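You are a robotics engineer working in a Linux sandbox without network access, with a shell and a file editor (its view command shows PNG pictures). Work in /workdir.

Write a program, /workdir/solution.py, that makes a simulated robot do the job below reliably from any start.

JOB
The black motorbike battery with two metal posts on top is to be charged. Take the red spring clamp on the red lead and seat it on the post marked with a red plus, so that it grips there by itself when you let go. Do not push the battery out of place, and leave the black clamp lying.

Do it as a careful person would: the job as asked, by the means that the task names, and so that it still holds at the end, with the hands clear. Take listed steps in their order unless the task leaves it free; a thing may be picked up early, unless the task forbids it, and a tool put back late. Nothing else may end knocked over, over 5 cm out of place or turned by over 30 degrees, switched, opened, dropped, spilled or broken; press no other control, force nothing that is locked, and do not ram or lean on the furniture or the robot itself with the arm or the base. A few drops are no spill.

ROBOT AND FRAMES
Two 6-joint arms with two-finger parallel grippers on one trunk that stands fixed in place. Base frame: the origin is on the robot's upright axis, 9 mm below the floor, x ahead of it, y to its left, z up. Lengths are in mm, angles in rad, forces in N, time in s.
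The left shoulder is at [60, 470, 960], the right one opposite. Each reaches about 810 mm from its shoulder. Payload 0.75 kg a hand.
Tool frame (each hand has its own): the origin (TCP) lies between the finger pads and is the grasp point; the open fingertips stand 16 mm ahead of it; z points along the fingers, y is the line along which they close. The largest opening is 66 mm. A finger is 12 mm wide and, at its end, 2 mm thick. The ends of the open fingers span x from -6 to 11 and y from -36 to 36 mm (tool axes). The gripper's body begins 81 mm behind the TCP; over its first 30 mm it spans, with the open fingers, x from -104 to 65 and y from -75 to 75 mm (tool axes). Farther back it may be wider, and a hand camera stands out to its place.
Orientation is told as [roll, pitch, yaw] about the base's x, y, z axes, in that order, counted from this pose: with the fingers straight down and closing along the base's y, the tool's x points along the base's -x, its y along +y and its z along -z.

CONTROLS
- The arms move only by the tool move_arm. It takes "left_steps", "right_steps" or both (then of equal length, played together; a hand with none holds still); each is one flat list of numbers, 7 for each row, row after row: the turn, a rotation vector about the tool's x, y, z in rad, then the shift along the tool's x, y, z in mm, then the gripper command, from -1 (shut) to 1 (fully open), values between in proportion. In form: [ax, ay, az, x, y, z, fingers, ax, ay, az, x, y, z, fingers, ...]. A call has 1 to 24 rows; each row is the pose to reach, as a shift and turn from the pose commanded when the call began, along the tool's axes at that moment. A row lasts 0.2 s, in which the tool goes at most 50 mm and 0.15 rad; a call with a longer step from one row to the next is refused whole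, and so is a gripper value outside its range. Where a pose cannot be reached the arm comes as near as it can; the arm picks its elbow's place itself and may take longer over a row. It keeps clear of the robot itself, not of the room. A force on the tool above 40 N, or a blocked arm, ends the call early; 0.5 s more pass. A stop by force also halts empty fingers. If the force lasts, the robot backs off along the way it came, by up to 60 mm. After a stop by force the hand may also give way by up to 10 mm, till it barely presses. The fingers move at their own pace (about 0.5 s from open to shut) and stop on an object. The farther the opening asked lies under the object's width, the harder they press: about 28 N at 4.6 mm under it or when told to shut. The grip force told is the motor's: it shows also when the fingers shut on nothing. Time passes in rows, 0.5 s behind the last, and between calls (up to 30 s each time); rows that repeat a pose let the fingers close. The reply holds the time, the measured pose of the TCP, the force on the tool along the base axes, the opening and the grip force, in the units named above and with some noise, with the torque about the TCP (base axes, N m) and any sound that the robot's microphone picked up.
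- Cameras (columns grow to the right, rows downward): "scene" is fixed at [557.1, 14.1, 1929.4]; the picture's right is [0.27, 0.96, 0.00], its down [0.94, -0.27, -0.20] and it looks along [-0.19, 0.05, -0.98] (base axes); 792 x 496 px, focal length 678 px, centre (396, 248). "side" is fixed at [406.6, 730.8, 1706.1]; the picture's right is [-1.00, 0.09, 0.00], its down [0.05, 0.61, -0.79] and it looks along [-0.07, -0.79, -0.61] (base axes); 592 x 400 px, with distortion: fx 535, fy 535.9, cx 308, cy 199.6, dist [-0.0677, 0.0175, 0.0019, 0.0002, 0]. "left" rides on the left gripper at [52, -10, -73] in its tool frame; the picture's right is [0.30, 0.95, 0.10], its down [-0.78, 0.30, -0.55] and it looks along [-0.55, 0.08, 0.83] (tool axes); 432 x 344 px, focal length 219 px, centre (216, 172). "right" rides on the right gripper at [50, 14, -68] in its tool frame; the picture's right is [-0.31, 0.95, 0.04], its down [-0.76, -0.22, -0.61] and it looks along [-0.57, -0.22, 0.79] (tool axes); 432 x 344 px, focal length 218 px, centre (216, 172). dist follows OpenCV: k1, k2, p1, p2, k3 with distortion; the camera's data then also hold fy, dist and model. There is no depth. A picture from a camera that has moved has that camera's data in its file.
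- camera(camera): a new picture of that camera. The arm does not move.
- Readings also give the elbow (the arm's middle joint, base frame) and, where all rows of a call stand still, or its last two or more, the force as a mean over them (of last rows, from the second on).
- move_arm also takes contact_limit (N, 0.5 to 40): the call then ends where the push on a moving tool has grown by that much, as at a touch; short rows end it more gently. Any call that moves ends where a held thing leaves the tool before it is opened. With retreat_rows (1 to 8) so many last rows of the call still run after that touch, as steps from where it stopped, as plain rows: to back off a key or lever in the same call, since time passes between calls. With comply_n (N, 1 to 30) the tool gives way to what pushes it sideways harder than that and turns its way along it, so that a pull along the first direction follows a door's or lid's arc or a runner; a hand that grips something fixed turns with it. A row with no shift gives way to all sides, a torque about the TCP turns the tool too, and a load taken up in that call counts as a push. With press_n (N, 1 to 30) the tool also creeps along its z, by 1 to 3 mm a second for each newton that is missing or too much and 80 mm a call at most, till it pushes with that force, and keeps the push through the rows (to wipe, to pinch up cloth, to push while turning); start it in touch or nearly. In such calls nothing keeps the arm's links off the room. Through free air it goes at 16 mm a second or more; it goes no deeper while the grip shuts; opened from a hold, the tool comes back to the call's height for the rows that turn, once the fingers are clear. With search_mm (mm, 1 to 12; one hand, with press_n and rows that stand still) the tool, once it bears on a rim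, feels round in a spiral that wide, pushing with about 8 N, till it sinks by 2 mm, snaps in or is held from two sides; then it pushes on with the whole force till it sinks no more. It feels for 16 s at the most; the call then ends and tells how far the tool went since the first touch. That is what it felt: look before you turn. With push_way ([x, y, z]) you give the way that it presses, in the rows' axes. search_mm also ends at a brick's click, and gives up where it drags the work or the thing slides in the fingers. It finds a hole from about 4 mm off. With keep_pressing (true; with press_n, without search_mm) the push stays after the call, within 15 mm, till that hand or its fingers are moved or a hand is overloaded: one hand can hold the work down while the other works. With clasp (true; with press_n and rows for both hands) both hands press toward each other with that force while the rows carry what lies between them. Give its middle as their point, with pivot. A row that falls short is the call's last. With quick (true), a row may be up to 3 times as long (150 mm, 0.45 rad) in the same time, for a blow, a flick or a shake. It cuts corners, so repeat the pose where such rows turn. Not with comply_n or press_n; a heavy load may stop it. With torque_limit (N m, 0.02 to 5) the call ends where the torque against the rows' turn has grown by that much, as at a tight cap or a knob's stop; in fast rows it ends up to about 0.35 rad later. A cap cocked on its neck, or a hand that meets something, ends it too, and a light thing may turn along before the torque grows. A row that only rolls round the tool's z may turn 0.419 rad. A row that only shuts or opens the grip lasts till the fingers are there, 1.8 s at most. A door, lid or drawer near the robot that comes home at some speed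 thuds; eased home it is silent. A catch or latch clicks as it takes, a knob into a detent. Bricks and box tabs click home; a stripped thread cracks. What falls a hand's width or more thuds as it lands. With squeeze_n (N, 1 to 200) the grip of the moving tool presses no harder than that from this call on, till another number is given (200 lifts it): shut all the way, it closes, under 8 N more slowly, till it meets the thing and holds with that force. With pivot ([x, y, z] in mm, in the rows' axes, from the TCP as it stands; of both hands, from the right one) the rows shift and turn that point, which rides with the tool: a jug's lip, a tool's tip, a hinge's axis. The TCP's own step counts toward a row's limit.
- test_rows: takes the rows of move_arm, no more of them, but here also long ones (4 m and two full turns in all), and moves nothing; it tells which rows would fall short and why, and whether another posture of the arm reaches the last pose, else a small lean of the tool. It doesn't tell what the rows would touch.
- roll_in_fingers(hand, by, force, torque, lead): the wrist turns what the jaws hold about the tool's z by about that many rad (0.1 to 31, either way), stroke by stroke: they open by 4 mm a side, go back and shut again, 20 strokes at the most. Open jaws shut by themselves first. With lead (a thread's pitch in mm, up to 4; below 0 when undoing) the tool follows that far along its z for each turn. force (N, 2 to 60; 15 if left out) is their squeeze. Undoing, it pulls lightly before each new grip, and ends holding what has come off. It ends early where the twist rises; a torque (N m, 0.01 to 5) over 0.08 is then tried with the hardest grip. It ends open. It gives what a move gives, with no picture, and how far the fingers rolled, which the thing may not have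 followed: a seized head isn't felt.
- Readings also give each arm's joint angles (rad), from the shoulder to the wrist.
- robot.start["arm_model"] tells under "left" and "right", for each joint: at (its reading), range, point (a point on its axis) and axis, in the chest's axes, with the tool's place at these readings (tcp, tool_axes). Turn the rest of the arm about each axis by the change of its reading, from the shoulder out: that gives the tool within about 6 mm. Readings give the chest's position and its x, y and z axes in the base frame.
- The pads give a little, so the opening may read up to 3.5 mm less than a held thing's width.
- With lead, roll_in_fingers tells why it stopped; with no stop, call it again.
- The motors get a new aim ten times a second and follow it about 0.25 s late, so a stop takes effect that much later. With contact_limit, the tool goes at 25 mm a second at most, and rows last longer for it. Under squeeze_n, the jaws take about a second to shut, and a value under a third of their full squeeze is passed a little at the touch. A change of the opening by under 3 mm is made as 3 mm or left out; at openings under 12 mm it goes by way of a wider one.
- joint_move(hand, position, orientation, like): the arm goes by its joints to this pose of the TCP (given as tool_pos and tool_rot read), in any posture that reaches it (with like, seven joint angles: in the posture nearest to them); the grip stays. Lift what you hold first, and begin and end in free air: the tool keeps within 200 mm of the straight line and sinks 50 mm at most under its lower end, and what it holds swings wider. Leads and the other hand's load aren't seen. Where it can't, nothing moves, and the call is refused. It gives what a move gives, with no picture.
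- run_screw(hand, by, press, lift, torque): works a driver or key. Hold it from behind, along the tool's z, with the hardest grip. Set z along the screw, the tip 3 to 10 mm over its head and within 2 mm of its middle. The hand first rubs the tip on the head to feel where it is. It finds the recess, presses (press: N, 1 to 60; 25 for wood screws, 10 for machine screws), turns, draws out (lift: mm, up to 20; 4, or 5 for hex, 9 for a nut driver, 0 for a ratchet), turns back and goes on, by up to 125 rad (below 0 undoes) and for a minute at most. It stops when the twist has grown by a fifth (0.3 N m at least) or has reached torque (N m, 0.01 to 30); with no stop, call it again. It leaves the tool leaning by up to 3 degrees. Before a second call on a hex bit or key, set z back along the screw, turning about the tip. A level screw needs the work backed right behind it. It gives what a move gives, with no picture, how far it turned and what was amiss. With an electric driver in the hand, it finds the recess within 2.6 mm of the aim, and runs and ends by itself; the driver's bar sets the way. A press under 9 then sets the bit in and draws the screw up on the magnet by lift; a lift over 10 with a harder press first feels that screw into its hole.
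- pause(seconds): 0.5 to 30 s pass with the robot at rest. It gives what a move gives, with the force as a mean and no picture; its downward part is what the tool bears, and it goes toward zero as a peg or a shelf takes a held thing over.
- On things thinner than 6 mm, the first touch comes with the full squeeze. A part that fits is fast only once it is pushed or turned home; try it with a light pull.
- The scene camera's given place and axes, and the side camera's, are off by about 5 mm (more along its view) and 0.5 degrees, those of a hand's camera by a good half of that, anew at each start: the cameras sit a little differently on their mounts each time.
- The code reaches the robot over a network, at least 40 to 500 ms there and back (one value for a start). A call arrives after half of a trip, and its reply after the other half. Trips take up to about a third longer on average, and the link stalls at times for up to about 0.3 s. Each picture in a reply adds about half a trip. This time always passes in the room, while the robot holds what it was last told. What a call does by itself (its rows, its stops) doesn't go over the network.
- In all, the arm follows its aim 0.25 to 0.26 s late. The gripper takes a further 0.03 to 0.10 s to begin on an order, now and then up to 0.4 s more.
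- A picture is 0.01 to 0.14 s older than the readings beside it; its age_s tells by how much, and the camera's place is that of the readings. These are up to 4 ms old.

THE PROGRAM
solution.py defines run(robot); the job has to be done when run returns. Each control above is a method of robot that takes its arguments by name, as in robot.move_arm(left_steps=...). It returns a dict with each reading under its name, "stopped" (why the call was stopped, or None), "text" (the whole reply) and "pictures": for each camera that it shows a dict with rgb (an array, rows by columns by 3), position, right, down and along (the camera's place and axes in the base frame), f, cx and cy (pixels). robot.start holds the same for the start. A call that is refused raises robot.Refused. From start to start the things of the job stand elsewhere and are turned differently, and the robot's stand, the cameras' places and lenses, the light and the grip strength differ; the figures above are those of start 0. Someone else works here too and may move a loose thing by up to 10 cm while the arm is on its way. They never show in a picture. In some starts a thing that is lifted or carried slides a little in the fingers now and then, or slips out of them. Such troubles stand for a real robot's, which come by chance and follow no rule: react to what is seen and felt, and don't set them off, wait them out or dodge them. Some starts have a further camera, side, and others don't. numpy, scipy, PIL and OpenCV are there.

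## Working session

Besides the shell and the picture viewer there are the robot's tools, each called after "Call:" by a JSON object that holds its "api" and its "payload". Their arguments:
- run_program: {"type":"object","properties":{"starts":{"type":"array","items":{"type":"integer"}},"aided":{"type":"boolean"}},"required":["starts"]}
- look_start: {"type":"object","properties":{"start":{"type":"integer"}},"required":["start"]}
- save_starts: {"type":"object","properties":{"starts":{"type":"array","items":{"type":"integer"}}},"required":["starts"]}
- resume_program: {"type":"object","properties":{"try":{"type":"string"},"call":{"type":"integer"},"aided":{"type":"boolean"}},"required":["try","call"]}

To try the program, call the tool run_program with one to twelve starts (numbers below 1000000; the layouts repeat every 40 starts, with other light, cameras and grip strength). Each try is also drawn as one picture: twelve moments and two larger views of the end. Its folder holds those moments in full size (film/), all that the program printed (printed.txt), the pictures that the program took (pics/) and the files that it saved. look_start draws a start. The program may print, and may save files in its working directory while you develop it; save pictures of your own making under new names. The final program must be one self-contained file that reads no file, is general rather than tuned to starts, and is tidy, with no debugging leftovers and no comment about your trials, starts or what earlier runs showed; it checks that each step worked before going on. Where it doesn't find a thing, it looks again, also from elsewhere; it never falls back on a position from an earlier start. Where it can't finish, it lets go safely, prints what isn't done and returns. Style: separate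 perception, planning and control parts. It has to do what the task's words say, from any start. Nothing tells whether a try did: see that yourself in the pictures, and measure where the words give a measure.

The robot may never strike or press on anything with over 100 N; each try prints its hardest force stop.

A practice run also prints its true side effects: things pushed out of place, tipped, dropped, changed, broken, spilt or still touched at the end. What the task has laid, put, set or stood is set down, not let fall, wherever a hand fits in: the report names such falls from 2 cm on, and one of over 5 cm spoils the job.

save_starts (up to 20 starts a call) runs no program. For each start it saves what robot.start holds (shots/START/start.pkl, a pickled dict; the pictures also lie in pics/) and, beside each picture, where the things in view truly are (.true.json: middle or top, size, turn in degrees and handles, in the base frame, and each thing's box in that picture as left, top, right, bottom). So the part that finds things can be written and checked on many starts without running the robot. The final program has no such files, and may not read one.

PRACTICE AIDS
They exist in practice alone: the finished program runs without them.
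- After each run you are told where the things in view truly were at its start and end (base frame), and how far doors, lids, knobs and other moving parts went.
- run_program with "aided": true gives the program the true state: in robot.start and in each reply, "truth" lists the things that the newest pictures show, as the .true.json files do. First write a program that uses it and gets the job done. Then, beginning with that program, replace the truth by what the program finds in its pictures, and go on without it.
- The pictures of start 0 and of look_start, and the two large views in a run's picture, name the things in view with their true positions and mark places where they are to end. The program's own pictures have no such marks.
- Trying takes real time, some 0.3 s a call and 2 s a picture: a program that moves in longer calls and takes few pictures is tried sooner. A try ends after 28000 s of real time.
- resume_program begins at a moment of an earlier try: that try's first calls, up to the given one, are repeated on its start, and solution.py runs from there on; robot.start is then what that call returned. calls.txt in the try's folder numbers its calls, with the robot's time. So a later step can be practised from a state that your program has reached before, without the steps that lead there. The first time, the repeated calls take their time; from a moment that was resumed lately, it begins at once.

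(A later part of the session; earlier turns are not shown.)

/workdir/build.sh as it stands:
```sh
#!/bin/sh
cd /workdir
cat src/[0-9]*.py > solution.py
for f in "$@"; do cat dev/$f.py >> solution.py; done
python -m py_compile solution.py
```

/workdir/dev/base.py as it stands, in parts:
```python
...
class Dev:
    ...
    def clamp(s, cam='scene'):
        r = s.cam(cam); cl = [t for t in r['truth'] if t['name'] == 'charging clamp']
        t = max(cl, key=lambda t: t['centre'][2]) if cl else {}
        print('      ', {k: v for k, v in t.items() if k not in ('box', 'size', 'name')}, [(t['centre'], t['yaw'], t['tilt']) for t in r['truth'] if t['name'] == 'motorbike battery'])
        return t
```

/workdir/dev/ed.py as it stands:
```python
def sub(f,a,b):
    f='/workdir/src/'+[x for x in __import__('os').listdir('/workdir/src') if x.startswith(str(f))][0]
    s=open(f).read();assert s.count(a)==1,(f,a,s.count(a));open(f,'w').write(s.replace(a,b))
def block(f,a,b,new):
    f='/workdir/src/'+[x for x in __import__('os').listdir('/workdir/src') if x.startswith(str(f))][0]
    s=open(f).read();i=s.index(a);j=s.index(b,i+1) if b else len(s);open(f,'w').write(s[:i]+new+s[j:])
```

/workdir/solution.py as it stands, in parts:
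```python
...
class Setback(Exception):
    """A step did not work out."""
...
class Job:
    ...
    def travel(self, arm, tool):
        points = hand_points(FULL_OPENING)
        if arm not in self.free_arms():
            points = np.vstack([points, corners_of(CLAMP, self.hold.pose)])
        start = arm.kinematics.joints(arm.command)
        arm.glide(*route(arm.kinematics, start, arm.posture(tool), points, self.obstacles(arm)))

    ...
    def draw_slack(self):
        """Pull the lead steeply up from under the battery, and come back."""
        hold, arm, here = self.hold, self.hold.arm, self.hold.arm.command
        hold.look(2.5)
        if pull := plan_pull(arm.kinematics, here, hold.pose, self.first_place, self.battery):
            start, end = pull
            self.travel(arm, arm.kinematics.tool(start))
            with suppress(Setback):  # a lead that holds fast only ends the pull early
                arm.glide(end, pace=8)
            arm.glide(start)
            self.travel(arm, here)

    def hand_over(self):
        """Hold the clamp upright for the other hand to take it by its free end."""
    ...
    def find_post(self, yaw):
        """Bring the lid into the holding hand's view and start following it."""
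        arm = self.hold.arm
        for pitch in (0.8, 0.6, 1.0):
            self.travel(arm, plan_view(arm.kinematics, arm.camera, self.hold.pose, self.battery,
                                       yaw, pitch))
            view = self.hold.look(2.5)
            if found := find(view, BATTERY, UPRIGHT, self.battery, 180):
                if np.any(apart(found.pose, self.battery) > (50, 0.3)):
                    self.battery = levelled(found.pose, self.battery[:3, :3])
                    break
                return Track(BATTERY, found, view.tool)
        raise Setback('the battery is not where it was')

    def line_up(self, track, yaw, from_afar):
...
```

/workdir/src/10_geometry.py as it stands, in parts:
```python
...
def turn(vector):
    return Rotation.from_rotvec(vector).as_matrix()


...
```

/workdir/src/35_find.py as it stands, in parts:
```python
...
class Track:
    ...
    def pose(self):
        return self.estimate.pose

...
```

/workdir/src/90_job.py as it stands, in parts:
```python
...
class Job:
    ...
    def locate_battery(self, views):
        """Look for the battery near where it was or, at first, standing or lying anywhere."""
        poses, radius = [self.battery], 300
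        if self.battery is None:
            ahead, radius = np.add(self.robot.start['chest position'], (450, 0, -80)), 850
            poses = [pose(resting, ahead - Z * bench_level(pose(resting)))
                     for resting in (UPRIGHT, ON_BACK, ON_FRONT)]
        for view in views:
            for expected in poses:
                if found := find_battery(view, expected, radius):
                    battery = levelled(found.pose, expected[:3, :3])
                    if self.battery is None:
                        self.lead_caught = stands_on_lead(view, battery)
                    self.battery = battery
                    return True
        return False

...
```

```bash
cd /workdir; for d in runs/061_*; do echo "$d: $(grep -h 'Setback\|grips\|Not done' $d/printed.txt | cut -c1-90| tr '\n' ' ')"; done; grep -v "^ *fit\| cam " runs/061_start466/printed.txt | cut -c1-130 | sed -n 8,90p
```

```text
runs/061_start446: The red clamp grips the plus post. 
runs/061_start456: The red clamp grips the plus post. 
runs/061_start457: The red clamp grips the plus post. 
runs/061_start460: The red clamp grips the plus post. 
runs/061_start461: The red clamp grips the plus post. 
runs/061_start463: The red clamp grips the plus post. 
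runs/061_start464: The red clamp grips the plus post. 
runs/061_start465: The red clamp grips the plus post. 
runs/061_start466: Setback: the left arm: stopped in row 6 (left hand): the held thing left the tool; the com The red clamp grips the plus post. 
runs/061_start467: Setback: the left arm: stopped in row 4 (left hand): the held thing left the tool; the com The red clamp grips the plus post. 
runs/061_start468: The red clamp grips the plus post. 
runs/061_start469: The red clamp grips the plus post. 
15 l take_hold>settle 41.0 [419.9, 83.1, 916.1] e,w 0.94 1.398 F [7.36, -3.23, 9.02] gap 42.2  
17 l pick_up>take_hold>set_opening 43.0 [419.5, 82.5, 916.0] e,w 0.94 1.398 F [5.32, -1.75, 8.18] gap 23.9  
18 l pick_up>lift 44.4 [416.0, 84.5, 922.7] e,w 0.92 1.44 F [-9.5, 7.4, -6.8] gap 22.6  
20 l pick_up>lift 46.5 [447.4, 80.4, 1009.0] e,w 0.91 1.307 F [-1.6, 2.4, 0.5] gap 0.0 stopped in row 6 (left hand): the held thin
Setback: the left arm: stopped in row 6 (left hand): the held thing left the tool; the commanded pose is now the measured one.
21 l recover>let_go>set_opening 48.0 [447.3, 80.4, 1008.7] e,w 0.91 1.309 F [-3.69, 1.87, 1.46] gap 42.5  
22 l recover>let_go 50.6 [453.8, 112.9, 1065.2] e,w 0.72 1.553 F [-3.1, 0.5, -9.9] gap 42.5  
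23 l run>recover>set_opening 52.1 [453.8, 113.1, 1070.2] e,w 0.7 1.564 F [-6.57, 3.06, -10.37] gap 66.0  
25 l park>travel 59.0 [324.2, 469.3, 1208.9] e,w 1.35 1.663 F [9.41, -1.28, 10.2] gap 66.0  
27 l approach>travel 67.1 [435.4, 90.8, 1081.3] e,w 0.88 1.325 F [-13.3, 15.8, -8.9] gap 66.0  
28 l approach>travel 68.2 [440.5, 83.6, 1046.8] e,w 0.87 1.326 F [-13.3, 16.5, -8.4] gap 66.0  
31 l pick_up>take_hold>set_opening 73.0 [439.8, 83.2, 1046.6] e,w 0.87 1.326 F [-11.7, 14.53, -6.82] gap 41.9  
32 l take_hold>settle 76.1 [427.4, 61.3, 967.2] e,w 1.05 1.114 F [3.27, -4.01, 7.27] gap 41.9  
34 l take_hold>settle 78.8 [424.4, 65.0, 931.2] e,w 1.18 0.969 F [3.66, -3.74, 6.69] gap 41.9  
36 l take_hold>settle 81.8 [422.0, 64.3, 907.8] e,w 1.23 0.887 F [-0.52, 0.94, 4.88] gap 41.9  
38 l take_hold>settle 85.2 [425.0, 66.0, 908.1] e,w 1.23 0.885 F [1.59, -3.38, 8.23] gap 42.2  
40 l pick_up>take_hold>set_opening 87.0 [425.1, 66.9, 906.7] e,w 1.23 0.887 F [2.5, -3.24, 9.47] gap 21.4  
41 l pick_up>lift 88.4 [422.8, 69.1, 912.1] e,w 1.2 0.942 F [-6.1, 9.1, -7.1] gap 21.4  
43 l pick_up>lift 90.6 [418.2, 72.4, 1048.4] e,w 1.2 0.958 F [-0.5, 2.2, -9.9] gap 21.1  
46 l hand_over>travel 100.0 [369.0, 0.2, 1140.7] e,w 1.14 1.1 F [-15.0, 10.0, -5.6] gap 21.1  
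47 l hand_over>travel 104.2 [487.2, 5.4, 1117.7] e,w 1.1 1.176 F [-6.4, 2.9, 2.4] gap 21.1  
49 r approach>travel 111.7 [419.5, -215.9, 1146.7] e,w 1.42 1.517 F [2.6, -1.4, 7.3] gap 66.0  
50 r approach>travel 114.7 [485.7, -169.1, 1125.0] e,w 1.45 1.454 F [3.66, -0.87, 5.21] gap 66.0  
52 r hand_over>take_hold>set_opening 116.8 [486.1, -168.9, 1124.4] e,w 1.45 1.45 F [4.71, 0.33, 4.94] gap 60.1  
53 r take_hold>settle 120.5 [453.8, -79.5, 1102.5] e,w 1.34 1.335 F [-6.1, -4.9, -5.9] gap 60.1  
55 r take_hold>settle 123.5 [454.3, -40.1, 1128.8] e,w 1.23 1.269 F [-9.3, -6.6, -4.6] gap 60.1  
56 r take_hold>settle 126.9 [455.5, -38.6, 1129.8] e,w 1.22 1.267 F [-12.4, -9.0, -3.5] gap 60.1  
57 r take_hold>settle 130.3 [456.6, -39.6, 1121.0] e,w 1.23 1.272 F [-9.0, -6.5, -4.4] gap 60.1  
58 r take_hold>settle 133.4 [456.0, -37.9, 1122.7] e,w 1.22 1.269 F [-8.3, -6.3, -5.5] gap 60.1  
60 r take_hold>settle 136.9 [453.5, -17.3, 1137.3] e,w 1.16 1.223 F [-12.5, -8.2, -4.6] gap 60.1  
61 r take_hold>settle 140.5 [454.6, -14.3, 1125.7] e,w 1.17 1.213 F [-7.6, -6.8, -5.1] gap 60.1  
62 r take_hold>settle 143.8 [455.5, -15.9, 1131.5] e,w 1.16 1.222 F [-8.1, -6.8, -5.9] gap 60.1  
64 r take_hold>settle 147.8 [455.2, -17.6, 1139.7] e,w 1.14 1.239 F [-12.1, -8.7, -3.4] gap 60.1  
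65 r take_hold>settle 151.3 [455.0, -17.5, 1135.2] e,w 1.15 1.237 F [-11.9, -8.0, -3.5] gap 60.1  
67 r hand_over>take_hold>set_opening 153.2 [455.6, -16.9, 1135.6] e,w 1.15 1.234 F [-10.28, -7.1, -0.76] gap 38.8  
68 l hand_over>let_go>set_opening 155.0 [487.4, 5.5, 1117.7] e,w 1.1 1.176 F [-1.12, -0.02, 3.66] gap 65.7  
69 l hand_over>let_go 157.2 [493.2, 68.1, 1095.7] e,w 1.28 1.304 F [18.2, -10.9, -3.8] gap 65.7  
70 l park>travel 163.9 [390.8, 279.5, 1157.3] e,w 1.33 1.531 F [12.3, -2.4, 4.5] gap 65.7  
71 l park>travel 167.5 [323.1, 469.2, 1206.7] e,w 1.36 1.658 F [9.6, -0.91, 9.77] gap 65.7  
73 r hand_over>travel 170.3 [489.6, -6.5, 1153.9] e,w 0.93 1.026 F [-10.37, -6.51, -4.77] gap 38.8  
75 l approach>travel 177.1 [476.9, 179.3, 1112.8] e,w 1.24 1.299 F [-15.8, 4.6, -5.5] gap 65.7  
76 l approach>travel 178.5 [487.0, 159.3, 1103.1] e,w 1.23 1.264 F [-16.67, 6.23, -4.11] gap 65.7  
78 l hand_over>take_hold>set_opening 182.2 [487.2, 159.0, 1103.2] e,w 1.23 1.264 F [-16.59, 5.83, -3.79] gap 41.9  
79 l take_hold>settle 186.2 [526.1, 72.8, 1116.9] e,w 0.69 1.272 F [-3.7, 3.2, -1.6] gap 41.9  
81 l take_hold>settle 189.4 [513.4, 25.8, 1138.5] e,w 0.5 1.237 F [-20.5, 13.7, -8.7] gap 41.9  
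83 l take_hold>settle 192.6 [513.6, 4.3, 1131.8] e,w 0.4 1.218 F [-18.9, 12.9, -8.7] gap 41.9  
84 l take_hold>settle 195.6 [511.6, 4.4, 1138.0] e,w 0.39 1.225 F [-7.0, 6.3, -2.7] gap 41.9  
85 l take_hold>settle 198.6 [508.3, -0.5, 1134.5] e,w 0.4 1.22 F [-19.5, 13.1, -9.3] gap 41.9  
87 l take_hold>settle 203.5 [514.6, 3.0, 1130.5] e,w 0.44 1.194 F [-15.4, 10.9, -8.8] gap 41.9  
88 l take_hold>settle 206.5 [508.2, -1.4, 1135.3] e,w 0.46 1.185 F [-14.6, 9.9, -8.6] gap 41.9  
90 l take_hold>settle 211.4 [507.2, -7.6, 1137.1] e,w 0.63 1.086 F [-17.2, 11.1, -7.0] gap 41.9  
91 l take_hold>settle 214.3 [507.1, -5.3, 1143.9] e,w 0.61 1.098 F [-24.4, 15.4, -7.1] gap 41.9  
92 l take_hold>settle 217.5 [516.0, -1.1, 1132.4] e,w 0.61 1.094 F [-18.1, 12.2, -6.2] gap 41.9  
93 l take_hold>settle 220.5 [514.7, -2.0, 1136.0] e,w 0.6 1.096 F [-20.5, 13.6, -6.9] gap 41.9  
95 l hand_over>take_hold>set_opening 223.8 [513.2, -3.7, 1137.7] e,w 0.59 1.098 F [-25.64, 15.61, -4.04] gap 21.1  
96 r hand_over>let_go>set_opening 225.3 [491.4, -8.5, 1156.4] e,w 0.93 1.023 F [-3.44, -2.21, -1.11] gap 66.0  
97 r hand_over>let_go 227.7 [499.1, -72.5, 1157.1] e,w 1.06 1.148 F [21.2, 11.0, 2.4] gap 66.0  
98 r park>travel 234.1 [380.5, -375.2, 1192.8] e,w 1.29 1.548 F [12.6, 2.0, 10.1] gap 66.0  
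99 r park>travel 236.3 [323.6, -470.0, 1208.0] e,w 1.36 1.653 F [9.91, 1.1, 11.5] gap 66.0  
101 l find_post>travel 242.9 [402.2, -5.4, 1107.1] e,w 0.86 1.08 F [0.5, 2.1, 3.1] gap 21.1  
103 l line_up>settle 247.2 [392.7, 11.4, 1083.4] e,w 1.25 0.777 F [1.92, -3.41, 6.98] gap 21.1  
105 l line_up>settle 250.6 [417.3, 2.7, 1054.0] e,w 1.29 0.641 F [2.09, -2.91, 6.02] gap 21.1  
107 l line_up>settle 254.4 [425.5, 4.7, 1057.2] e,w 1.37 0.599 F [1.15, -3.09, 5.43] gap 21.1  
109 l line_up>settle 259.4 [429.6, 4.7, 1059.1] e,w 1.36 0.581 F [1.52, -3.55, 5.89] gap 21.1  
111 l land>settle 262.9 [428.4, 4.0, 1041.5] e,w 1.39 0.564 F [1.54, -2.74, 5.36] gap 21.1  
112 l land>press 265.2 [429.9, 4.5, 1038.0] e,w 1.4 0.564 F [1.73, -3.48, 11.85] gap 21.1  snap
113 l push_on>press 267.4 [429.9, 4.5, 1038.1] e,w 1.4 0.565 F [0.35, 0.97, 3.04] gap 21.1  
114 l release>let_go>set_opening 269.1 [428.7, 4.1, 1036.8] e,w 1.4 0.565 F [2.57, -2.43, 3.45] gap 65.4  
115 l release>let_go 271.7 [373.8, 28.6, 1069.4] e,w 1.53 0.67 F [8.6, -16.4, -0.3] gap 65.4  
117 l park>travel 280.1 [419.3, 408.2, 1160.4] e,w 1.42 1.34 F [0.5, -0.3, -10.1] gap 65.4  
118 l park>travel 283.3 [323.1, 470.5, 1202.1] e,w 1.37 1.662 F [0.66, -1.29, -10.1] gap 65.4  
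The red clamp grips the plus post.
cpu 50.002805682
                                                                                                                                  
```

```bash
cd /workdir; cat > /tmp/e.py <<'E'
exec(open('dev/ed.py').read())
sub(90,'''        """Bring the lid into the holding hand's view and start following it."""
        arm = self.hold.arm
''','''        """Bring the lid into the holding hand's view and start following it. Failing that, go
        back, so that the fixed cameras can look for it."""
        arm, here = self.hold.arm, self.hold.arm.command
''')
sub(90,'''        raise Setback('the battery is not where it was')
''','''        self.travel(arm, here)
        raise Setback('the battery is not where it was')
''')
E
python3 /tmp/e.py; cat dev/shove.py; ./build.sh; wc -l solution.py; awk 'length>100' solution.py | wc -l
python3 - <<'E'
import ast,re,collections
s=open('/workdir/solution.py').read();t=ast.parse(s)
w=collections.Counter(re.findall(r'\w+',s))
names=set()
for n in ast.walk(t):
    if isinstance(n,(ast.FunctionDef,ast.ClassDef)): names.add(n.name)
    if isinstance(n,ast.Name) and isinstance(n.ctx,ast.Store): names.add(n.id)
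    if isinstance(n,ast.Attribute) and isinstance(n.ctx,ast.Store): names.add(n.attr)
    if isinstance(n,ast.arg): names.add(n.arg)
    if isinstance(n,ast.alias): names.add(n.asname or n.name)
print('once:',[n for n in names if w[n]==1])
for f in ast.walk(t):
    if isinstance(f,ast.FunctionDef):
        st={n.id for n in ast.walk(f) if isinstance(n,ast.Name) and isinstance(n.ctx,ast.Store)}|{a.arg for a in f.args.args}
        ld={n.id for n in ast.walk(f) if isinstance(n,ast.Name) and isinstance(n.ctx,ast.Load)}
        if st-ld-{'_'}: print(f.name,st-ld-{'_'})
E
grep -n "print(\|open(\|truth\|pickle\|TODO" solution.py
```

```text
_push_on = Job.push_on
def push_on(job, contact, hardest):
    ok = _push_on(job, contact, hardest); arm = job.hold.arm
    if ok:
        for f in (10, 14, 18, 22, 25, 0): arm.press(contact, -f * job.battery[:3, 2]); arm.robot.camera(camera='scene')
    return ok
Job.push_on = push_on
1556 solution.py
0
once: []
1544:                print('The red clamp grips the plus post.')
1548:                print(f'Setback: {setback}.')
1552:        print('Not done: the red clamp is not seated on the plus post.')
```

```bash
cd /workdir; cat > dev/stale.py <<'E'

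_survey, _gsh, DONE = Job.survey, Job.get_seating_hold, set()
def survey(job):
    _survey(job)
    if 'c' not in DONE:
        DONE.add('c'); job.clamp = pose(turn(0.3 * Z) @ job.clamp[:3, :3], job.clamp[:3, 3] + (40, 80, 0))
def gsh(job):
    if 'b' not in DONE:
        DONE.add('b'); job.battery = pose(turn(0.25 * Z) @ job.battery[:3, :3], job.battery[:3, 3] + (35, -88, 0))
    return _gsh(job)
Job.survey, Job.get_seating_hold = survey, gsh
E
./build.sh tail stale
```

```text
(no output)
```

Call:
{"api": "run_program", "payload": {"starts": [448,461,441], "aided": true}}

```text
start 448: the program ran to its end; ended at 119 s after 52 calls; force stops 0; side effects: none; picture: runs/062_start448/film.png
truly, at the start (base frame, mm): charging clamp middle [344.0, 152.0, 885.0], turned -84.0 degrees; motorbike battery middle [425.0, 15.0, 946.0], turned 96.0 degrees; charging clamp middle [331.0, 272.0, 885.0], turned -84.0 degrees; red charging lead middle [518.0, 133.0, 881.0]; clean spark plug middle [549.0, -432.0, 887.0], turned 58.0 degrees; charger mode dial middle [623.0, 146.0, 963.0], turned to 0.0 degrees (shut 0.0, open 90.0); battery pack middle [413.0, -223.0, 904.0], turned -91.0 degrees; black charging lead middle [473.0, 367.0, 881.0]; sooty spark plug middle [554.0, -529.0, 887.0], turned 26.0 degrees; battery charger switch middle [614.0, 218.0, 935.0], turned to 0.0 degrees (shut 0.0, open 90.0); battery pack middle [526.0, -234.0, 904.0], turned -80.0 degrees; electrics bench first drawer middle [517.0, 122.0, 759.0], slid to 0.0 (shut 0.0, open 440.0)
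truly, at the end (base frame, mm): charging clamp middle [419.0, 68.0, 1057.0], turned -159.0 degrees; motorbike battery middle [425.0, 15.0, 946.0], turned 96.0 degrees; clean spark plug middle [549.0, -432.0, 887.0], turned 58.0 degrees; battery pack middle [413.0, -223.0, 904.0], turned -91.0 degrees; black charging lead middle [473.0, 367.0, 881.0]; sooty spark plug middle [554.0, -529.0, 887.0], turned 26.0 degrees; charging clamp middle [331.0, 272.0, 885.0], turned -84.0 degrees; hand brush middle [302.0, 791.0, 917.0], turned -89.0 degrees; battery pack middle [526.0, -234.0, 904.0], turned -80.0 degrees
truly, parts that move: charger mode dial turns from 0 (shut) to 90 (open) degrees: 0 at the start, 0 to 0 on the way, 0 at the end; battery charger switch turns from 0 (shut) to 90 (open) degrees: 0 at the start, 0 to 0 on the way, 0 at the end; electrics bench first drawer slides from 0 (shut) to 440 (open) mm: 0 at the start, 0 to 0 on the way, 0 at the end; electrics bench second drawer slides from 0 (shut) to 440 (open) mm: 63.7 at the start, 63.7 to 63.7 on the way, 63.7 at the end; tool pack charger switch turns from 0 (shut) to 90 (open) degrees: 0 at the start, 0 to 0 on the way, 0 at the end; electrics bench third drawer slides from 0 (shut) to 440 (open) mm: 0 at the start, 0 to 0 on the way, 0 at the end

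start 461: the program ran to its end; ended at 104 s after 48 calls; force stops 0; side effects: none; picture: runs/062_start461/film.png
truly, at the start (base frame, mm): charging clamp middle [383.0, 152.0, 885.0], turned -91.0 degrees; motorbike battery middle [399.0, -16.0, 946.0], turned 120.0 degrees; charging clamp middle [385.0, 272.0, 885.0], turned -91.0 degrees; clean spark plug middle [473.0, -402.0, 887.0], turned 33.0 degrees; sooty spark plug middle [478.0, -609.0, 887.0], turned -40.0 degrees; battery pack middle [411.0, -235.0, 904.0], turned -92.0 degrees; red charging lead middle [531.0, 113.0, 881.0]; black charging lead middle [526.0, 337.0, 881.0]; battery pack middle [529.0, -260.0, 904.0], turned -99.0 degrees; spark plug tester switch middle [645.0, -539.0, 935.0], turned to 0.0 degrees (shut 0.0, open 90.0); charger mode dial middle [658.0, 108.0, 963.0], turned to 0.0 degrees (shut 0.0, open 90.0); battery charger switch middle [659.0, 181.0, 935.0], turned to 0.0 degrees (shut 0.0, open 90.0); spark plug tester test button middle [646.0, -619.0, 918.0], slid to -0.0 (shut 0.0, open 5.0)
truly, at the end (base frame, mm): charging clamp middle [373.0, 31.0, 1057.0], turned -122.0 degrees; motorbike battery middle [399.0, -16.0, 946.0], turned 120.0 degrees; clean spark plug middle [473.0, -402.0, 887.0], turned 33.0 degrees; sooty spark plug middle [478.0, -609.0, 887.0], turned -40.0 degrees; battery pack middle [411.0, -235.0, 904.0], turned -92.0 degrees; charging clamp middle [385.0, 272.0, 885.0], turned -91.0 degrees; battery pack middle [529.0, -260.0, 904.0], turned -99.0 degrees; black charging lead middle [526.0, 337.0, 881.0]; spark plug tester switch middle [645.0, -539.0, 935.0], turned to 0.0 degrees (shut 0.0, open 90.0);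 spark plug tester test button middle [646.0, -619.0, 918.0], slid to -0.0 (shut 0.0, open 5.0)
truly, parts that move: spark plug tester switch turns from 0 (shut) to 90 (open) degrees: 0 at the start, 0 to 0 on the way, 0 at the end; charger mode dial turns from 0 (shut) to 90 (open) degrees: 0 at the start, 0 to 0 on the way, 0 at the end; battery charger switch turns from 0 (shut) to 90 (open) degrees: 0 at the start, 0 to 0 on the way, 0 at the end; spark plug tester test button slides from 0 (shut) to 5 (open) mm: -0 at the start, -0 to -0 on the way, -0 at the end; electrics bench first drawer slides from 0 (shut) to 440 (open) mm: 0 at the start, 0 to 0 on the way, 0 at the end; electrics bench second drawer slides from 0 (shut) to 440 (open) mm: 0 at the start, 0 to 0 on the way, 0 at the end; tool pack charger switch turns from 0 (shut) to 90 (open) degrees: 0 at the start, 0 to 0 on the way, 0 at the end; electrics bench third drawer slides from 0 (shut) to 440 (open) mm: 78 at the start, 78 to 78 on the way, 78 at the end

start 441: the program ran to its end; ended at 104 s after 52 calls; force stops 0; side effects: none; picture: runs/062_start441/film.png
truly, at the start (base frame, mm): charging clamp middle [524.0, -345.0, 879.0], turned -128.0 degrees; motorbike battery middle [476.0, -595.0, 939.0], turned -77.0 degrees; battery pack middle [302.0, -663.0, 897.0], turned -113.0 degrees; charging clamp middle [598.0, -251.0, 879.0], turned -128.0 degrees
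truly, at the end (base frame, mm): charging clamp middle [488.0, -647.0, 1051.0], turned -87.0 degrees; motorbike battery middle [476.0, -595.0, 939.0], turned -77.0 degrees; red charging lead middle [572.0, -554.0, 969.0]; battery pack middle [302.0, -663.0, 897.0], turned -113.0 degrees; battery pack middle [389.0, -759.0, 897.0], turned -144.0 degrees
truly, parts that move: battery charger switch turns from 0 (shut) to 90 (open) degrees: 0 at the start, 0 to 0 on the way, 0 at the end; charger mode dial turns from 0 (shut) to 90 (open) degrees: 0 at the start, 0 to 0 on the way, 0 at the end; electrics bench first drawer slides from 0 (shut) to 440 (open) mm: 0 at the start, 0 to 0 on the way, 0 at the end; electrics bench second drawer slides from 0 (shut) to 440 (open) mm: 0 at the start, 0 to 0 on the way, 0 at the end; tool pack charger switch turns from 0 (shut) to 90 (open) degrees: 0 at the start, 0 to 0 on the way, 0 at the end; electrics bench third drawer slides from 0 (shut) to 440 (open) mm: 0 at the start, 0 to 0 on the way, 0 at the end; spark plug tester hood turns from 0 (shut) to 100 (open) degrees: -0 at the start, -0 to -0 on the way, -0 at the end; spark plug tester switch turns from 0 (shut) to 90 (open) degrees: 0 at the start, 0 to 0 on the way, 0 at the end
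```

```bash
cd /workdir; ./build.sh; mkdir -p keep/src_063; cp src/* keep/src_063/; tail -5 solution.py; md5sum solution.py; grep -c "development\|pickle" solution.py
```

```text
        print('Not done: the red clamp is not seated on the plus post.')


def run(robot):
    Job(robot).run()
77e49b3d19bfd85aa60aa2fb6bffc40b  solution.py
0
```

Call:
{"api": "run_program", "payload": {"starts": [550,551,552,553,554,555,556,557,558,559,530,538]}}

```text
start 550: the program ran to its end; ended at 251 s after 99 calls; force stops 0; side effects: none; picture: runs/063_start550/film.png
truly, at the start (base frame, mm): charging clamp middle [562.0, 4.0, 885.0], turned -95.0 degrees; motorbike battery middle [626.0, -196.0, 946.0], turned 162.0 degrees; battery pack middle [551.0, -380.0, 904.0], turned -136.0 degrees; hand brush middle [647.0, 638.0, 916.0], turned -100.0 degrees
truly, at the end (base frame, mm): charging clamp middle [575.0, -179.0, 1057.0], turned -33.0 degrees; motorbike battery middle [626.0, -196.0, 946.0], turned 162.0 degrees; battery pack middle [551.0, -380.0, 904.0], turned -136.0 degrees; clean spark plug middle [568.0, -628.0, 887.0], turned -33.0 degrees; hand brush middle [647.0, 638.0, 916.0], turned -100.0 degrees
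truly, parts that move: charger mode dial turns from 0 (shut) to 90 (open) degrees: 0 at the start, 0 to 0 on the way, 0 at the end; tool pack charger switch turns from 0 (shut) to 90 (open) degrees: 0 at the start, 0 to 0 on the way, 0 at the end; electrics bench first drawer slides from 0 (shut) to 440 (open) mm: 0 at the start, 0 to 0 on the way, 0 at the end; electrics bench second drawer slides from 0 (shut) to 440 (open) mm: 61.1 at the start, 61.1 to 61.1 on the way, 61.1 at the end; battery charger switch turns from 0 (shut) to 90 (open) degrees: 0 at the start, 0 to 0 on the way, 0 at the end; electrics bench third drawer slides from 0 (shut) to 440 (open) mm: 84.4 at the start, 84.4 to 84.4 on the way, 84.4 at the end
The red clamp grips the plus post.

start 551: the program ran to its end; ended at 316 s after 116 calls; force stops 0; side effects: none; picture: runs/063_start551/film.png
truly, at the start (base frame, mm): charging clamp middle [389.0, 149.0, 888.0], turned -80.0 degrees; motorbike battery middle [403.0, 43.0, 924.0], turned 91.0 degrees; charging clamp middle [383.0, 257.0, 888.0], turned -87.0 degrees; battery pack middle [441.0, -241.0, 907.0], turned -83.0 degrees; black charging lead middle [500.0, 337.0, 884.0]; red charging lead middle [572.0, 105.0, 884.0]; battery pack middle [566.0, -243.0, 907.0], turned -78.0 degrees; charger mode dial middle [667.0, 116.0, 966.0], turned to 0.0 degrees (shut 0.0, open 90.0)
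truly, at the end (base frame, mm): charging clamp middle [294.0, 83.0, 924.0], turned 92.0 degrees; motorbike battery middle [408.0, 33.0, 924.0], turned 92.0 degrees; clean spark plug middle [466.0, -511.0, 890.0], turned 14.0 degrees; charging clamp middle [383.0, 257.0, 888.0], turned -87.0 degrees; black charging lead middle [500.0, 337.0, 884.0]; sooty spark plug middle [542.0, -527.0, 890.0], turned -33.0 degrees; battery pack middle [441.0, -241.0, 907.0], turned -83.0 degrees
truly, parts that move: charger mode dial turns from 0 (shut) to 90 (open) degrees: 0 at the start, 0 to 0 on the way, 0 at the end; battery charger switch turns from 0 (shut) to 90 (open) degrees: 0 at the start, 0 to 0 on the way, 0 at the end; electrics bench first drawer slides from 0 (shut) to 440 (open) mm: 0 at the start, 0 to 0 on the way, 0 at the end; electrics bench second drawer slides from 0 (shut) to 440 (open) mm: 0 at the start, 0 to 0 on the way, 0 at the end; electrics bench third drawer slides from 0 (shut) to 440 (open) mm: 56 at the start, 56 to 56 on the way, 56 at the end; tool pack charger switch turns from 0 (shut) to 90 (open) degrees: 0 at the start, 0 to 0 on the way, 0 at the end; spark plug tester switch turns from 0 (shut) to 90 (open) degrees: 0 at the start, 0 to 0 on the way, 0 at the end; spark plug tester hood turns from 0 (shut) to 100 (open) degrees: -0 at the start, -0 to -0 on the way, -0 at the end
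Setback: the left arm: stopped in row 5 (left hand): the held thing left the tool; the commanded pose is now the measured one.
The red clamp grips the plus post.

start 552: the program ran to its end; ended at 120 s after 43 calls; force stops 0; side effects: none; picture: runs/063_start552/film.png
truly, at the start (base frame, mm): charging clamp middle [433.0, 37.0, 878.0], turned -94.0 degrees; motorbike battery middle [440.0, -120.0, 939.0], turned 21.0 degrees; battery pack middle [425.0, -356.0, 897.0], turned -105.0 degrees; charging clamp middle [442.0, 156.0, 878.0], turned -94.0 degrees; battery pack middle [560.0, -371.0, 897.0], turned -108.0 degrees; black charging lead middle [571.0, 223.0, 874.0]
truly, at the end (base frame, mm): charging clamp middle [490.0, -101.0, 1050.0], turned -170.0 degrees; motorbike battery middle [440.0, -120.0, 939.0], turned 21.0 degrees; battery pack middle [425.0, -356.0, 897.0], turned -105.0 degrees; clean spark plug middle [449.0, -510.0, 880.0], turned 40.0 degrees; hand brush middle [512.0, 672.0, 910.0], turned -99.0 degrees; battery pack middle [560.0, -371.0, 897.0], turned -108.0 degrees; sooty spark plug middle [510.0, -672.0, 880.0], turned 16.0 degrees
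truly, parts that move: battery charger switch turns from 0 (shut) to 90 (open) degrees: 0 at the start, 0 to 0 on the way, 0 at the end; charger mode dial turns from 0 (shut) to 90 (open) degrees: 0 at the start, 0 to 0 on the way, 0 at the end; electrics bench first drawer slides from 0 (shut) to 440 (open) mm: 0 at the start, 0 to 0 on the way, 0 at the end; electrics bench second drawer slides from 0 (shut) to 440 (open) mm: 0 at the start, 0 to 0 on the way, 0 at the end; electrics bench third drawer slides from 0 (shut) to 440 (open) mm: 0 at the start, 0 to 0 on the way, 0 at the end; tool pack charger switch turns from 0 (shut) to 90 (open) degrees: 0 at the start, 0 to 0 on the way, 0 at the end
The red clamp grips the plus post.

start 553: the program ran to its end; ended at 110 s after 39 calls; force stops 0; side effects: none; picture: runs/063_start553/film.png
truly, at the start (base frame, mm): charging clamp middle [454.0, 67.0, 887.0], turned -88.0 degrees; motorbike battery middle [451.0, -92.0, 947.0], turned 37.0 degrees; charging clamp middle [451.0, 187.0, 887.0], turned -88.0 degrees; battery pack middle [493.0, -317.0, 905.0], turned -87.0 degrees; black charging lead middle [555.0, 256.0, 882.0]; screwdriver middle [414.0, 16.0, 751.0], turned -87.0 degrees; battery pack middle [610.0, -341.0, 905.0], turned -95.0 degrees
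truly, at the end (base frame, mm): charging clamp middle [494.0, -59.0, 1058.0], turned -118.0 degrees; motorbike battery middle [451.0, -92.0, 947.0], turned 37.0 degrees; clean spark plug middle [475.0, -523.0, 888.0], turned -38.0 degrees; battery pack middle [493.0, -317.0, 905.0], turned -87.0 degrees; battery pack middle [610.0, -341.0, 905.0], turned -95.0 degrees; charging clamp middle [451.0, 187.0, 887.0], turned -88.0 degrees
truly, parts that move: battery charger switch turns from 0 (shut) to 90 (open) degrees: 0 at the start, 0 to 0 on the way, 0 at the end; electrics bench first drawer slides from 0 (shut) to 440 (open) mm: 64 at the start, 64 to 64 on the way, 64 at the end; charger mode dial turns from 0 (shut) to 90 (open) degrees: 0 at the start, 0 to 0 on the way, 0 at the end; tool pack charger switch turns from 0 (shut) to 90 (open) degrees: 0 at the start, 0 to 0 on the way, 0 at the end
The red clamp grips the plus post.

start 554: the program ran to its end; ended at 181 s after 81 calls; force stops 0; side effects: none; picture: runs/063_start554/film.png
truly, at the start (base frame, mm): charging clamp middle [409.0, 123.0, 891.0], turned -90.0 degrees; motorbike battery middle [492.0, -78.0, 952.0], turned 160.0 degrees; charging clamp middle [410.0, 243.0, 891.0], turned -90.0 degrees; battery pack middle [433.0, -260.0, 910.0], turned -65.0 degrees; red charging lead middle [547.0, 102.0, 887.0]; battery pack middle [559.0, -265.0, 910.0], turned -77.0 degrees; black charging lead middle [546.0, 322.0, 887.0]
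truly, at the end (base frame, mm): charging clamp middle [441.0, -60.0, 1063.0], turned -121.0 degrees; motorbike battery middle [492.0, -78.0, 952.0], turned 160.0 degrees; clean spark plug middle [483.0, -510.0, 893.0], turned 1.0 degrees; battery pack middle [433.0, -260.0, 910.0], turned -65.0 degrees; hand brush middle [444.0, 763.0, 923.0], turned -95.0 degrees; charging clamp middle [410.0, 243.0, 891.0], turned -90.0 degrees; sooty spark plug middle [540.0, -606.0, 893.0], turned 29.0 degrees; black charging lead middle [546.0, 322.0, 887.0]; battery pack middle [559.0, -265.0, 910.0], turned -77.0 degrees
truly, parts that move: charger mode dial turns from 0 (shut) to 90 (open) degrees: 0 at the start, 0 to 0 on the way, 0 at the end; battery charger switch turns from 0 (shut) to 90 (open) degrees: 0 at the start, 0 to 0 on the way, 0 at the end; electrics bench first drawer slides from 0 (shut) to 440 (open) mm: 0 at the start, 0 to 0 on the way, 0 at the end; electrics bench second drawer slides from 0 (shut) to 440 (open) mm: 0 at the start, 0 to 0 on the way, 0 at the end; tool pack charger switch turns from 0 (shut) to 90 (open) degrees: 0 at the start, 0 to 0 on the way, 0 at the end; electrics bench third drawer slides from 0 (shut) to 440 (open) mm: 26.9 at the start, 26.9 to 26.9 on the way, 26.9 at the end
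Setback: the clamp is not to be seen between the fingers.
The red clamp grips the plus post.

start 555: the program ran to its end; ended at 146 s after 58 calls; force stops 0; side effects: none; picture: runs/063_start555/film.png
truly, at the start (base frame, mm): charging clamp middle [450.0, 100.0, 895.0], turned -86.0 degrees; motorbike battery middle [548.0, -81.0, 955.0], turned -79.0 degrees; charging clamp middle [442.0, 219.0, 895.0], turned -86.0 degrees; battery pack middle [496.0, -296.0, 913.0], turned -47.0 degrees; black charging lead middle [552.0, 297.0, 891.0]; red charging lead middle [632.0, 73.0, 891.0]
truly, at the end (base frame, mm): charging clamp middle [558.0, -134.0, 1067.0], turned 150.0 degrees; motorbike battery middle [548.0, -81.0, 955.0], turned -80.0 degrees; hand brush middle [438.0, 740.0, 926.0], turned -91.0 degrees; battery pack middle [496.0, -296.0, 913.0], turned -47.0 degrees; clean spark plug middle [600.0, -486.0, 896.0], turned 50.0 degrees; charging clamp middle [442.0, 219.0, 895.0], turned -86.0 degrees; black charging lead middle [552.0, 297.0, 891.0]; sooty spark plug middle [628.0, -591.0, 896.0], turned 24.0 degrees
truly, parts that move: charger mode dial turns from 0 (shut) to 90 (open) degrees: 0 at the start, 0 to 0 on the way, 0 at the end; battery charger switch turns from 0 (shut) to 90 (open) degrees: 0 at the start, 0 to 0 on the way, 0 at the end; electrics bench first drawer slides from 0 (shut) to 440 (open) mm: 0 at the start, 0 to 0 on the way, 0 at the end; electrics bench second drawer slides from 0 (shut) to 440 (open) mm: 0 at the start, 0 to 0 on the way, 0 at the end; tool pack charger switch turns from 0 (shut) to 90 (open) degrees: 0 at the start, 0 to 0 on the way, 0 at the end; electrics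 bench third drawer slides from 0 (shut) to 440 (open) mm: 0 at the start, 0 to 0 on the way, 0 at the end
The red clamp grips the plus post.

start 556: the program ran to its end; ended at 103 s after 45 calls; force stops 0; side effects: none; picture: runs/063_start556/film.png
truly, at the start (base frame, mm): charging clamp middle [509.0, -423.0, 882.0], turned -133.0 degrees; motorbike battery middle [485.0, -542.0, 942.0], turned 156.0 degrees
truly, at the end (base frame, mm): charging clamp middle [435.0, -520.0, 1053.0], turned -80.0 degrees; motorbike battery middle [485.0, -542.0, 942.0], turned 156.0 degrees; red charging lead middle [561.0, -580.0, 968.0]; battery pack middle [259.0, -716.0, 900.0], turned -114.0 degrees; charging clamp middle [591.0, -335.0, 882.0], turned -133.0 degrees
truly, parts that move: charger mode dial turns from 0 (shut) to 90 (open) degrees: 0 at the start, 0 to 0 on the way, 0 at the end; electrics bench first drawer slides from 0 (shut) to 440 (open) mm: 59.6 at the start, 59.6 to 59.6 on the way, 59.6 at the end; battery charger switch turns from 0 (shut) to 90 (open) degrees: 0 at the start, 0 to 0 on the way, 0 at the end; electrics bench second drawer slides from 0 (shut) to 440 (open) mm: 71.4 at the start, 71.4 to 71.4 on the way, 71.4 at the end; tool pack charger switch turns from 0 (shut) to 90 (open) degrees: 0 at the start, 0 to 0 on the way, 0 at the end
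The red clamp grips the plus post.

start 557: the program ran to its end; ended at 157 s after 67 calls; force stops 0; side effects: none; picture: runs/063_start557/film.png
truly, at the start (base frame, mm): charging clamp middle [346.0, 121.0, 889.0], turned -84.0 degrees; motorbike battery middle [496.0, -60.0, 949.0], turned -32.0 degrees; charging clamp middle [335.0, 241.0, 889.0], turned -84.0 degrees; battery pack middle [405.0, -268.0, 907.0], turned -90.0 degrees; red charging lead middle [532.0, 97.0, 885.0]; black charging lead middle [451.0, 317.0, 885.0]; charger mode dial middle [625.0, 110.0, 966.0], turned to 0.0 degrees (shut 0.0, open 90.0); battery pack middle [540.0, -254.0, 907.0], turned -61.0 degrees; battery charger switch middle [617.0, 183.0, 938.0], turned to 0.0 degrees (shut 0.0, open 90.0); tool pack charger switch middle [652.0, -165.0, 938.0], turned to 0.0 degrees (shut 0.0, open 90.0)
truly, at the end (base frame, mm): charging clamp middle [541.0, -89.0, 1061.0], turned 157.0 degrees; motorbike battery middle [495.0, -60.0, 949.0], turned -32.0 degrees; clean spark plug middle [428.0, -522.0, 890.0], turned -24.0 degrees; hand brush middle [314.0, 761.0, 920.0], turned -89.0 degrees; battery pack middle [405.0, -268.0, 907.0], turned -90.0 degrees; black charging lead middle [451.0, 317.0, 885.0]; charging clamp middle [335.0, 241.0, 889.0], turned -84.0 degrees; sooty spark plug middle [546.0, -563.0, 890.0], turned 26.0 degrees; battery pack middle [540.0, -254.0, 907.0], turned -61.0 degrees
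truly, parts that move: charger mode dial turns from 0 (shut) to 90 (open) degrees: 0 at the start, 0 to 0 on the way, 0 at the end; battery charger switch turns from 0 (shut) to 90 (open) degrees: 0 at the start, 0 to 0 on the way, 0 at the end; tool pack charger switch turns from 0 (shut) to 90 (open) degrees: 0 at the start, 0 to 0 on the way, 0 at the end; electrics bench first drawer slides from 0 (shut) to 440 (open) mm: 0 at the start, 0 to 0 on the way, 0 at the end; electrics bench second drawer slides from 0 (shut) to 440 (open) mm: 0 at the start, 0 to 0 on the way, 0 at the end; electrics bench third drawer slides from 0 (shut) to 440 (open) mm: 0 at the start, 0 to 0 on the way, 0 at the end; injectors drawer slides from 0 (shut) to 133 (open) mm: 0 at the start, 0 to 0 on the way, 0 at the end; spark plug tester hood turns from 0 (shut) to 100 (open) degrees: -0 at the start, -0 to -0 on the way, -0 at the end
The red clamp grips the plus post.

start 558: the program ran to its end; ended at 103 s after 40 calls; force stops 0; side effects: none; picture: runs/063_start558/film.png
truly, at the start (base frame, mm): charging clamp middle [376.0, 155.0, 891.0], turned -91.0 degrees; motorbike battery middle [391.0, -47.0, 951.0], turned 96.0 degrees; clean spark plug middle [377.0, -420.0, 892.0], turned -10.0 degrees; sooty spark plug middle [476.0, -540.0, 892.0], turned -14.0 degrees; charging clamp middle [377.0, 275.0, 891.0], turned -91.0 degrees; battery pack middle [402.0, -242.0, 909.0], turned -90.0 degrees; red charging lead middle [546.0, 119.0, 887.0]; battery pack middle [533.0, -248.0, 909.0], turned -52.0 degrees; spark plug tester switch middle [645.0, -533.0, 940.0], turned to 0.0 degrees (shut 0.0, open 90.0); charger mode dial middle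 [651.0, 114.0, 968.0], turned to 0.0 degrees (shut 0.0, open 90.0); black charging lead middle [501.0, 353.0, 887.0]; spark plug tester test button middle [647.0, -613.0, 923.0], slid to -0.0 (shut 0.0, open 5.0); battery charger switch middle [652.0, 187.0, 940.0], turned to 0.0 degrees (shut 0.0, open 90.0)
truly, at the end (base frame, mm): charging clamp middle [385.0, 6.0, 1063.0], turned -163.0 degrees; motorbike battery middle [391.0, -47.0, 951.0], turned 96.0 degrees; clean spark plug middle [377.0, -420.0, 892.0], turned -10.0 degrees; sooty spark plug middle [476.0, -540.0, 892.0], turned -14.0 degrees; battery pack middle [402.0, -242.0, 909.0], turned -90.0 degrees; charging clamp middle [377.0, 275.0, 891.0], turned -91.0 degrees; black charging lead middle [501.0, 353.0, 887.0]; hand brush middle [411.0, 794.0, 922.0], turned -96.0 degrees; battery pack middle [533.0, -248.0, 909.0], turned -52.0 degrees; spark plug tester switch middle [645.0, -533.0, 940.0], turned to 0.0 degrees (shut 0.0, open 90.0); spark plug tester test button middle [647.0, -613.0, 923.0], slid to -0.0 (shut 0.0, open 5.0)
truly, parts that move: spark plug tester switch turns from 0 (shut) to 90 (open) degrees: 0 at the start, 0 to 0 on the way, 0 at the end; charger mode dial turns from 0 (shut) to 90 (open) degrees: 0 at the start, 0 to 0 on the way, 0 at the end; spark plug tester test button slides from 0 (shut) to 5 (open) mm: -0 at the start, -0 to -0 on the way, -0 at the end; battery charger switch turns from 0 (shut) to 90 (open) degrees: 0 at the start, 0 to 0 on the way, 0 at the end; electrics bench first drawer slides from 0 (shut) to 440 (open) mm: 0 at the start, 0 to 0 on the way, 0 at the end; electrics bench second drawer slides from 0 (shut) to 440 (open) mm: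 0 at the start, 0 to 0 on the way, 0 at the end; tool pack charger switch turns from 0 (shut) to 90 (open) degrees: 0 at the start, 0 to 0 on the way, 0 at the end; electrics bench third drawer slides from 0 (shut) to 440 (open) mm: 77.8 at the start, 77.8 to 77.8 on the way, 77.8 at the end
The red clamp grips the plus post.

start 559: the program ran to its end; ended at 265 s after 91 calls; force stops 0; side effects: none; picture: runs/063_start559/film.png
truly, at the start (base frame, mm): charging clamp middle [423.0, 114.0, 879.0], turned -93.0 degrees; motorbike battery middle [514.0, -28.0, 940.0], turned 118.0 degrees; battery pack middle [423.0, -273.0, 898.0], turned -61.0 degrees; charging clamp middle [429.0, 234.0, 879.0], turned -93.0 degrees; battery pack middle [554.0, -288.0, 898.0], turned -62.0 degrees; red charging lead middle [613.0, 45.0, 875.0]; black charging lead middle [563.0, 298.0, 875.0]
truly, at the end (base frame, mm): charging clamp middle [489.0, 20.0, 1051.0], turned -113.0 degrees; motorbike battery middle [514.0, -28.0, 940.0], turned 118.0 degrees; clean spark plug middle [493.0, -474.0, 881.0], turned 54.0 degrees; battery pack middle [423.0, -273.0, 898.0], turned -61.0 degrees; sooty spark plug middle [507.0, -646.0, 881.0], turned -31.0 degrees; charging clamp middle [429.0, 234.0, 879.0], turned -93.0 degrees; battery pack middle [554.0, -288.0, 898.0], turned -62.0 degrees; black charging lead middle [563.0, 298.0, 875.0]
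truly, parts that move: charger mode dial turns from 0 (shut) to 90 (open) degrees: 0 at the start, 0 to 0 on the way, 0 at the end; battery charger switch turns from 0 (shut) to 90 (open) degrees: 0 at the start, 0 to 0 on the way, 0 at the end; electrics bench first drawer slides from 0 (shut) to 440 (open) mm: 30.7 at the start, 30.7 to 30.7 on the way, 30.7 at the end; electrics bench second drawer slides from 0 (shut) to 440 (open) mm: 0 at the start, 0 to 0 on the way, 0 at the end; tool pack charger switch turns from 0 (shut) to 90 (open) degrees: 0 at the start, 0 to 0 on the way, 0 at the end; electrics bench third drawer slides from 0 (shut) to 440 (open) mm: 0 at the start, 0 to 0 on the way, 0 at the end
Setback: the clamp has shifted too far between the fingers.
The red clamp grips the plus post.

start 530: the program ran to its end; ended at 273 s after 117 calls; force stops 0; side effects: none; picture: runs/063_start530/film.png
truly, at the start (base frame, mm): charging clamp middle [509.0, 105.0, 896.0], turned -90.0 degrees; motorbike battery middle [498.0, -66.0, 956.0], turned -87.0 degrees; charging clamp middle [510.0, 225.0, 896.0], turned -90.0 degrees; battery pack middle [528.0, -288.0, 914.0], turned -72.0 degrees
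truly, at the end (base frame, mm): charging clamp middle [501.0, -120.0, 1068.0], turned 104.0 degrees; motorbike battery middle [498.0, -66.0, 956.0], turned -87.0 degrees; clean spark plug middle [527.0, -533.0, 898.0], turned -17.0 degrees; battery pack middle [528.0, -288.0, 914.0], turned -72.0 degrees; hand brush middle [543.0, 745.0, 927.0], turned -95.0 degrees; charging clamp middle [510.0, 225.0, 896.0], turned -90.0 degrees
truly, parts that move: battery charger switch turns from 0 (shut) to 90 (open) degrees: 0 at the start, 0 to 0 on the way, 0 at the end; charger mode dial turns from 0 (shut) to 90 (open) degrees: 0 at the start, 0 to 0 on the way, 0 at the end; electrics bench first drawer slides from 0 (shut) to 440 (open) mm: 0 at the start, 0 to 0 on the way, 0 at the end; electrics bench second drawer slides from 0 (shut) to 440 (open) mm: 0 at the start, 0 to 0 on the way, 0 at the end; tool pack charger switch turns from 0 (shut) to 90 (open) degrees: 0 at the start, 0 to 0 on the way, 0 at the end; electrics bench third drawer slides from 0 (shut) to 440 (open) mm: 0 at the start, 0 to 0 on the way, 0 at the end
Setback: the left arm: stopped in row 5 (left hand): the held thing left the tool; the commanded pose is now the measured one.
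Setback: the left arm: stopped in row 4 (left hand): the held thing left the tool; the commanded pose is now the measured one.
The red clamp grips the plus post.

start 538: the program ran to its end; ended at 154 s after 60 calls; force stops 0; side effects: none; picture: runs/063_start538/film.png
truly, at the start (base frame, mm): charging clamp middle [498.0, 112.0, 897.0], turned -90.0 degrees; motorbike battery middle [521.0, -50.0, 958.0], turned -66.0 degrees; charging clamp middle [499.0, 232.0, 897.0], turned -90.0 degrees; battery pack middle [535.0, -290.0, 916.0], turned -83.0 degrees
truly, at the end (base frame, mm): charging clamp middle [543.0, -100.0, 1069.0], turned 153.0 degrees; motorbike battery middle [521.0, -50.0, 958.0], turned -66.0 degrees; clean spark plug middle [522.0, -525.0, 899.0], turned -7.0 degrees; battery pack middle [535.0, -290.0, 916.0], turned -83.0 degrees; hand brush middle [531.0, 751.0, 928.0], turned -95.0 degrees; charging clamp middle [499.0, 232.0, 897.0], turned -90.0 degrees; sooty spark plug middle [626.0, -590.0, 899.0], turned 20.0 degrees
truly, parts that move: charger mode dial turns from 0 (shut) to 90 (open) degrees: 0 at the start, 0 to 0 on the way, 0 at the end; battery charger switch turns from 0 (shut) to 90 (open) degrees: 0 at the start, 0 to 0 on the way, 0 at the end; electrics bench first drawer slides from 0 (shut) to 440 (open) mm: 0 at the start, 0 to 0 on the way, 0 at the end; electrics bench second drawer slides from 0 (shut) to 440 (open) mm: 87.4 at the start, 87.4 to 87.4 on the way, 87.4 at the end; tool pack charger switch turns from 0 (shut) to 90 (open) degrees: 0 at the start, 0 to 0 on the way, 0 at the end
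The red clamp grips the plus post.
```

```bash
cd /workdir; ls runs/063_start551/film | tail -4; python3 - <<'E'
import numpy as np,json,glob,cv2
D={550:((575,-179,1057),(626,-196,946),162,(626,-196)),552:((490,-101,1050),(440,-120,939),21,(440,-120)),553:((494,-59,1058),(451,-92,947),37,(451,-92)),554:((441,-60,1063),(492,-78,952),160,(492,-78)),555:((558,-134,1067),(548,-81,955),-80,(548,-81)),556:((435,-520,1053),(485,-542,942),156,(485,-542)),557:((541,-89,1061),(495,-60,949),-32,(496,-60)),558:((385,6,1063),(391,-47,951),96,(391,-47)),559:((489,20,1051),(514,-28,940),118,(514,-28)),530:((501,-120,1068),(498,-66,956),-87,(498,-66)),538:((543,-100,1069),(521,-50,958),-66,(521,-50)),551:((294,83,924),(408,33,924),92,(403,43))}
ims=[]
for s,(c,b,y,b0) in D.items():
    a=np.radians(y);d=np.subtract(c,b);u=np.array([np.cos(a),np.sin(a),0]);v=np.array([-u[1],u[0],0])
    print(s,'along %.1f across %.1f up %d'%(d@u,d@v,d[2]),'battery moved %.0f'%np.hypot(b[0]-b0[0],b[1]-b0[1]))
    j=json.load(open(f'runs/063_start{s}/pics/000_scene.json'))
    fs=[f for f in sorted(glob.glob(f'runs/063_start{s}/film/*')) if f.endswith(('png','jpg')) and cv2.imread(f).shape[1]>600]
    im=cv2.imread(fs[-1]);p=(np.add(c,b)/2)-j['position'];k=im.shape[1]/792
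    x,y=[k*(j['f']*(p@j[n])/(p@j['along'])+j[m]) for n,m in(('right','cx'),('down','cy'))]
    t=cv2.resize(cv2.getRectSubPix(im,(int(220*k),)*2,(x,y)),(330,330));cv2.putText(t,str(s),(4,20),0,.7,(0,255,255),2);ims.append(t)
cv2.imwrite('/tmp/ends.png',np.vstack([np.hstack(ims[i:i+4]) for i in (0,4,8)]))
E
```

```text
08_183s.png
09_218s.png
10_272s.png
11_316s.png
550 along 53.8 across -0.4 up 111 battery moved 0
552 along 53.5 across -0.2 up 111 battery moved 0
553 along 54.2 across 0.5 up 111 battery moved 0
554 along 54.1 across 0.5 up 111 battery moved 0
555 along 53.9 across 0.6 up 112 battery moved 0
556 along 54.6 across 0.2 up 111 battery moved 0
557 along 54.4 across -0.2 up 112 battery moved 1
558 along 53.3 across 0.4 up 112 battery moved 0
559 along 54.1 across -0.5 up 111 battery moved 0
530 along 54.1 across 0.2 up 112 battery moved 0
538 along 54.6 across -0.2 up 111 battery moved 0
551 along 53.9 across 112.2 up 0 battery moved 11
```

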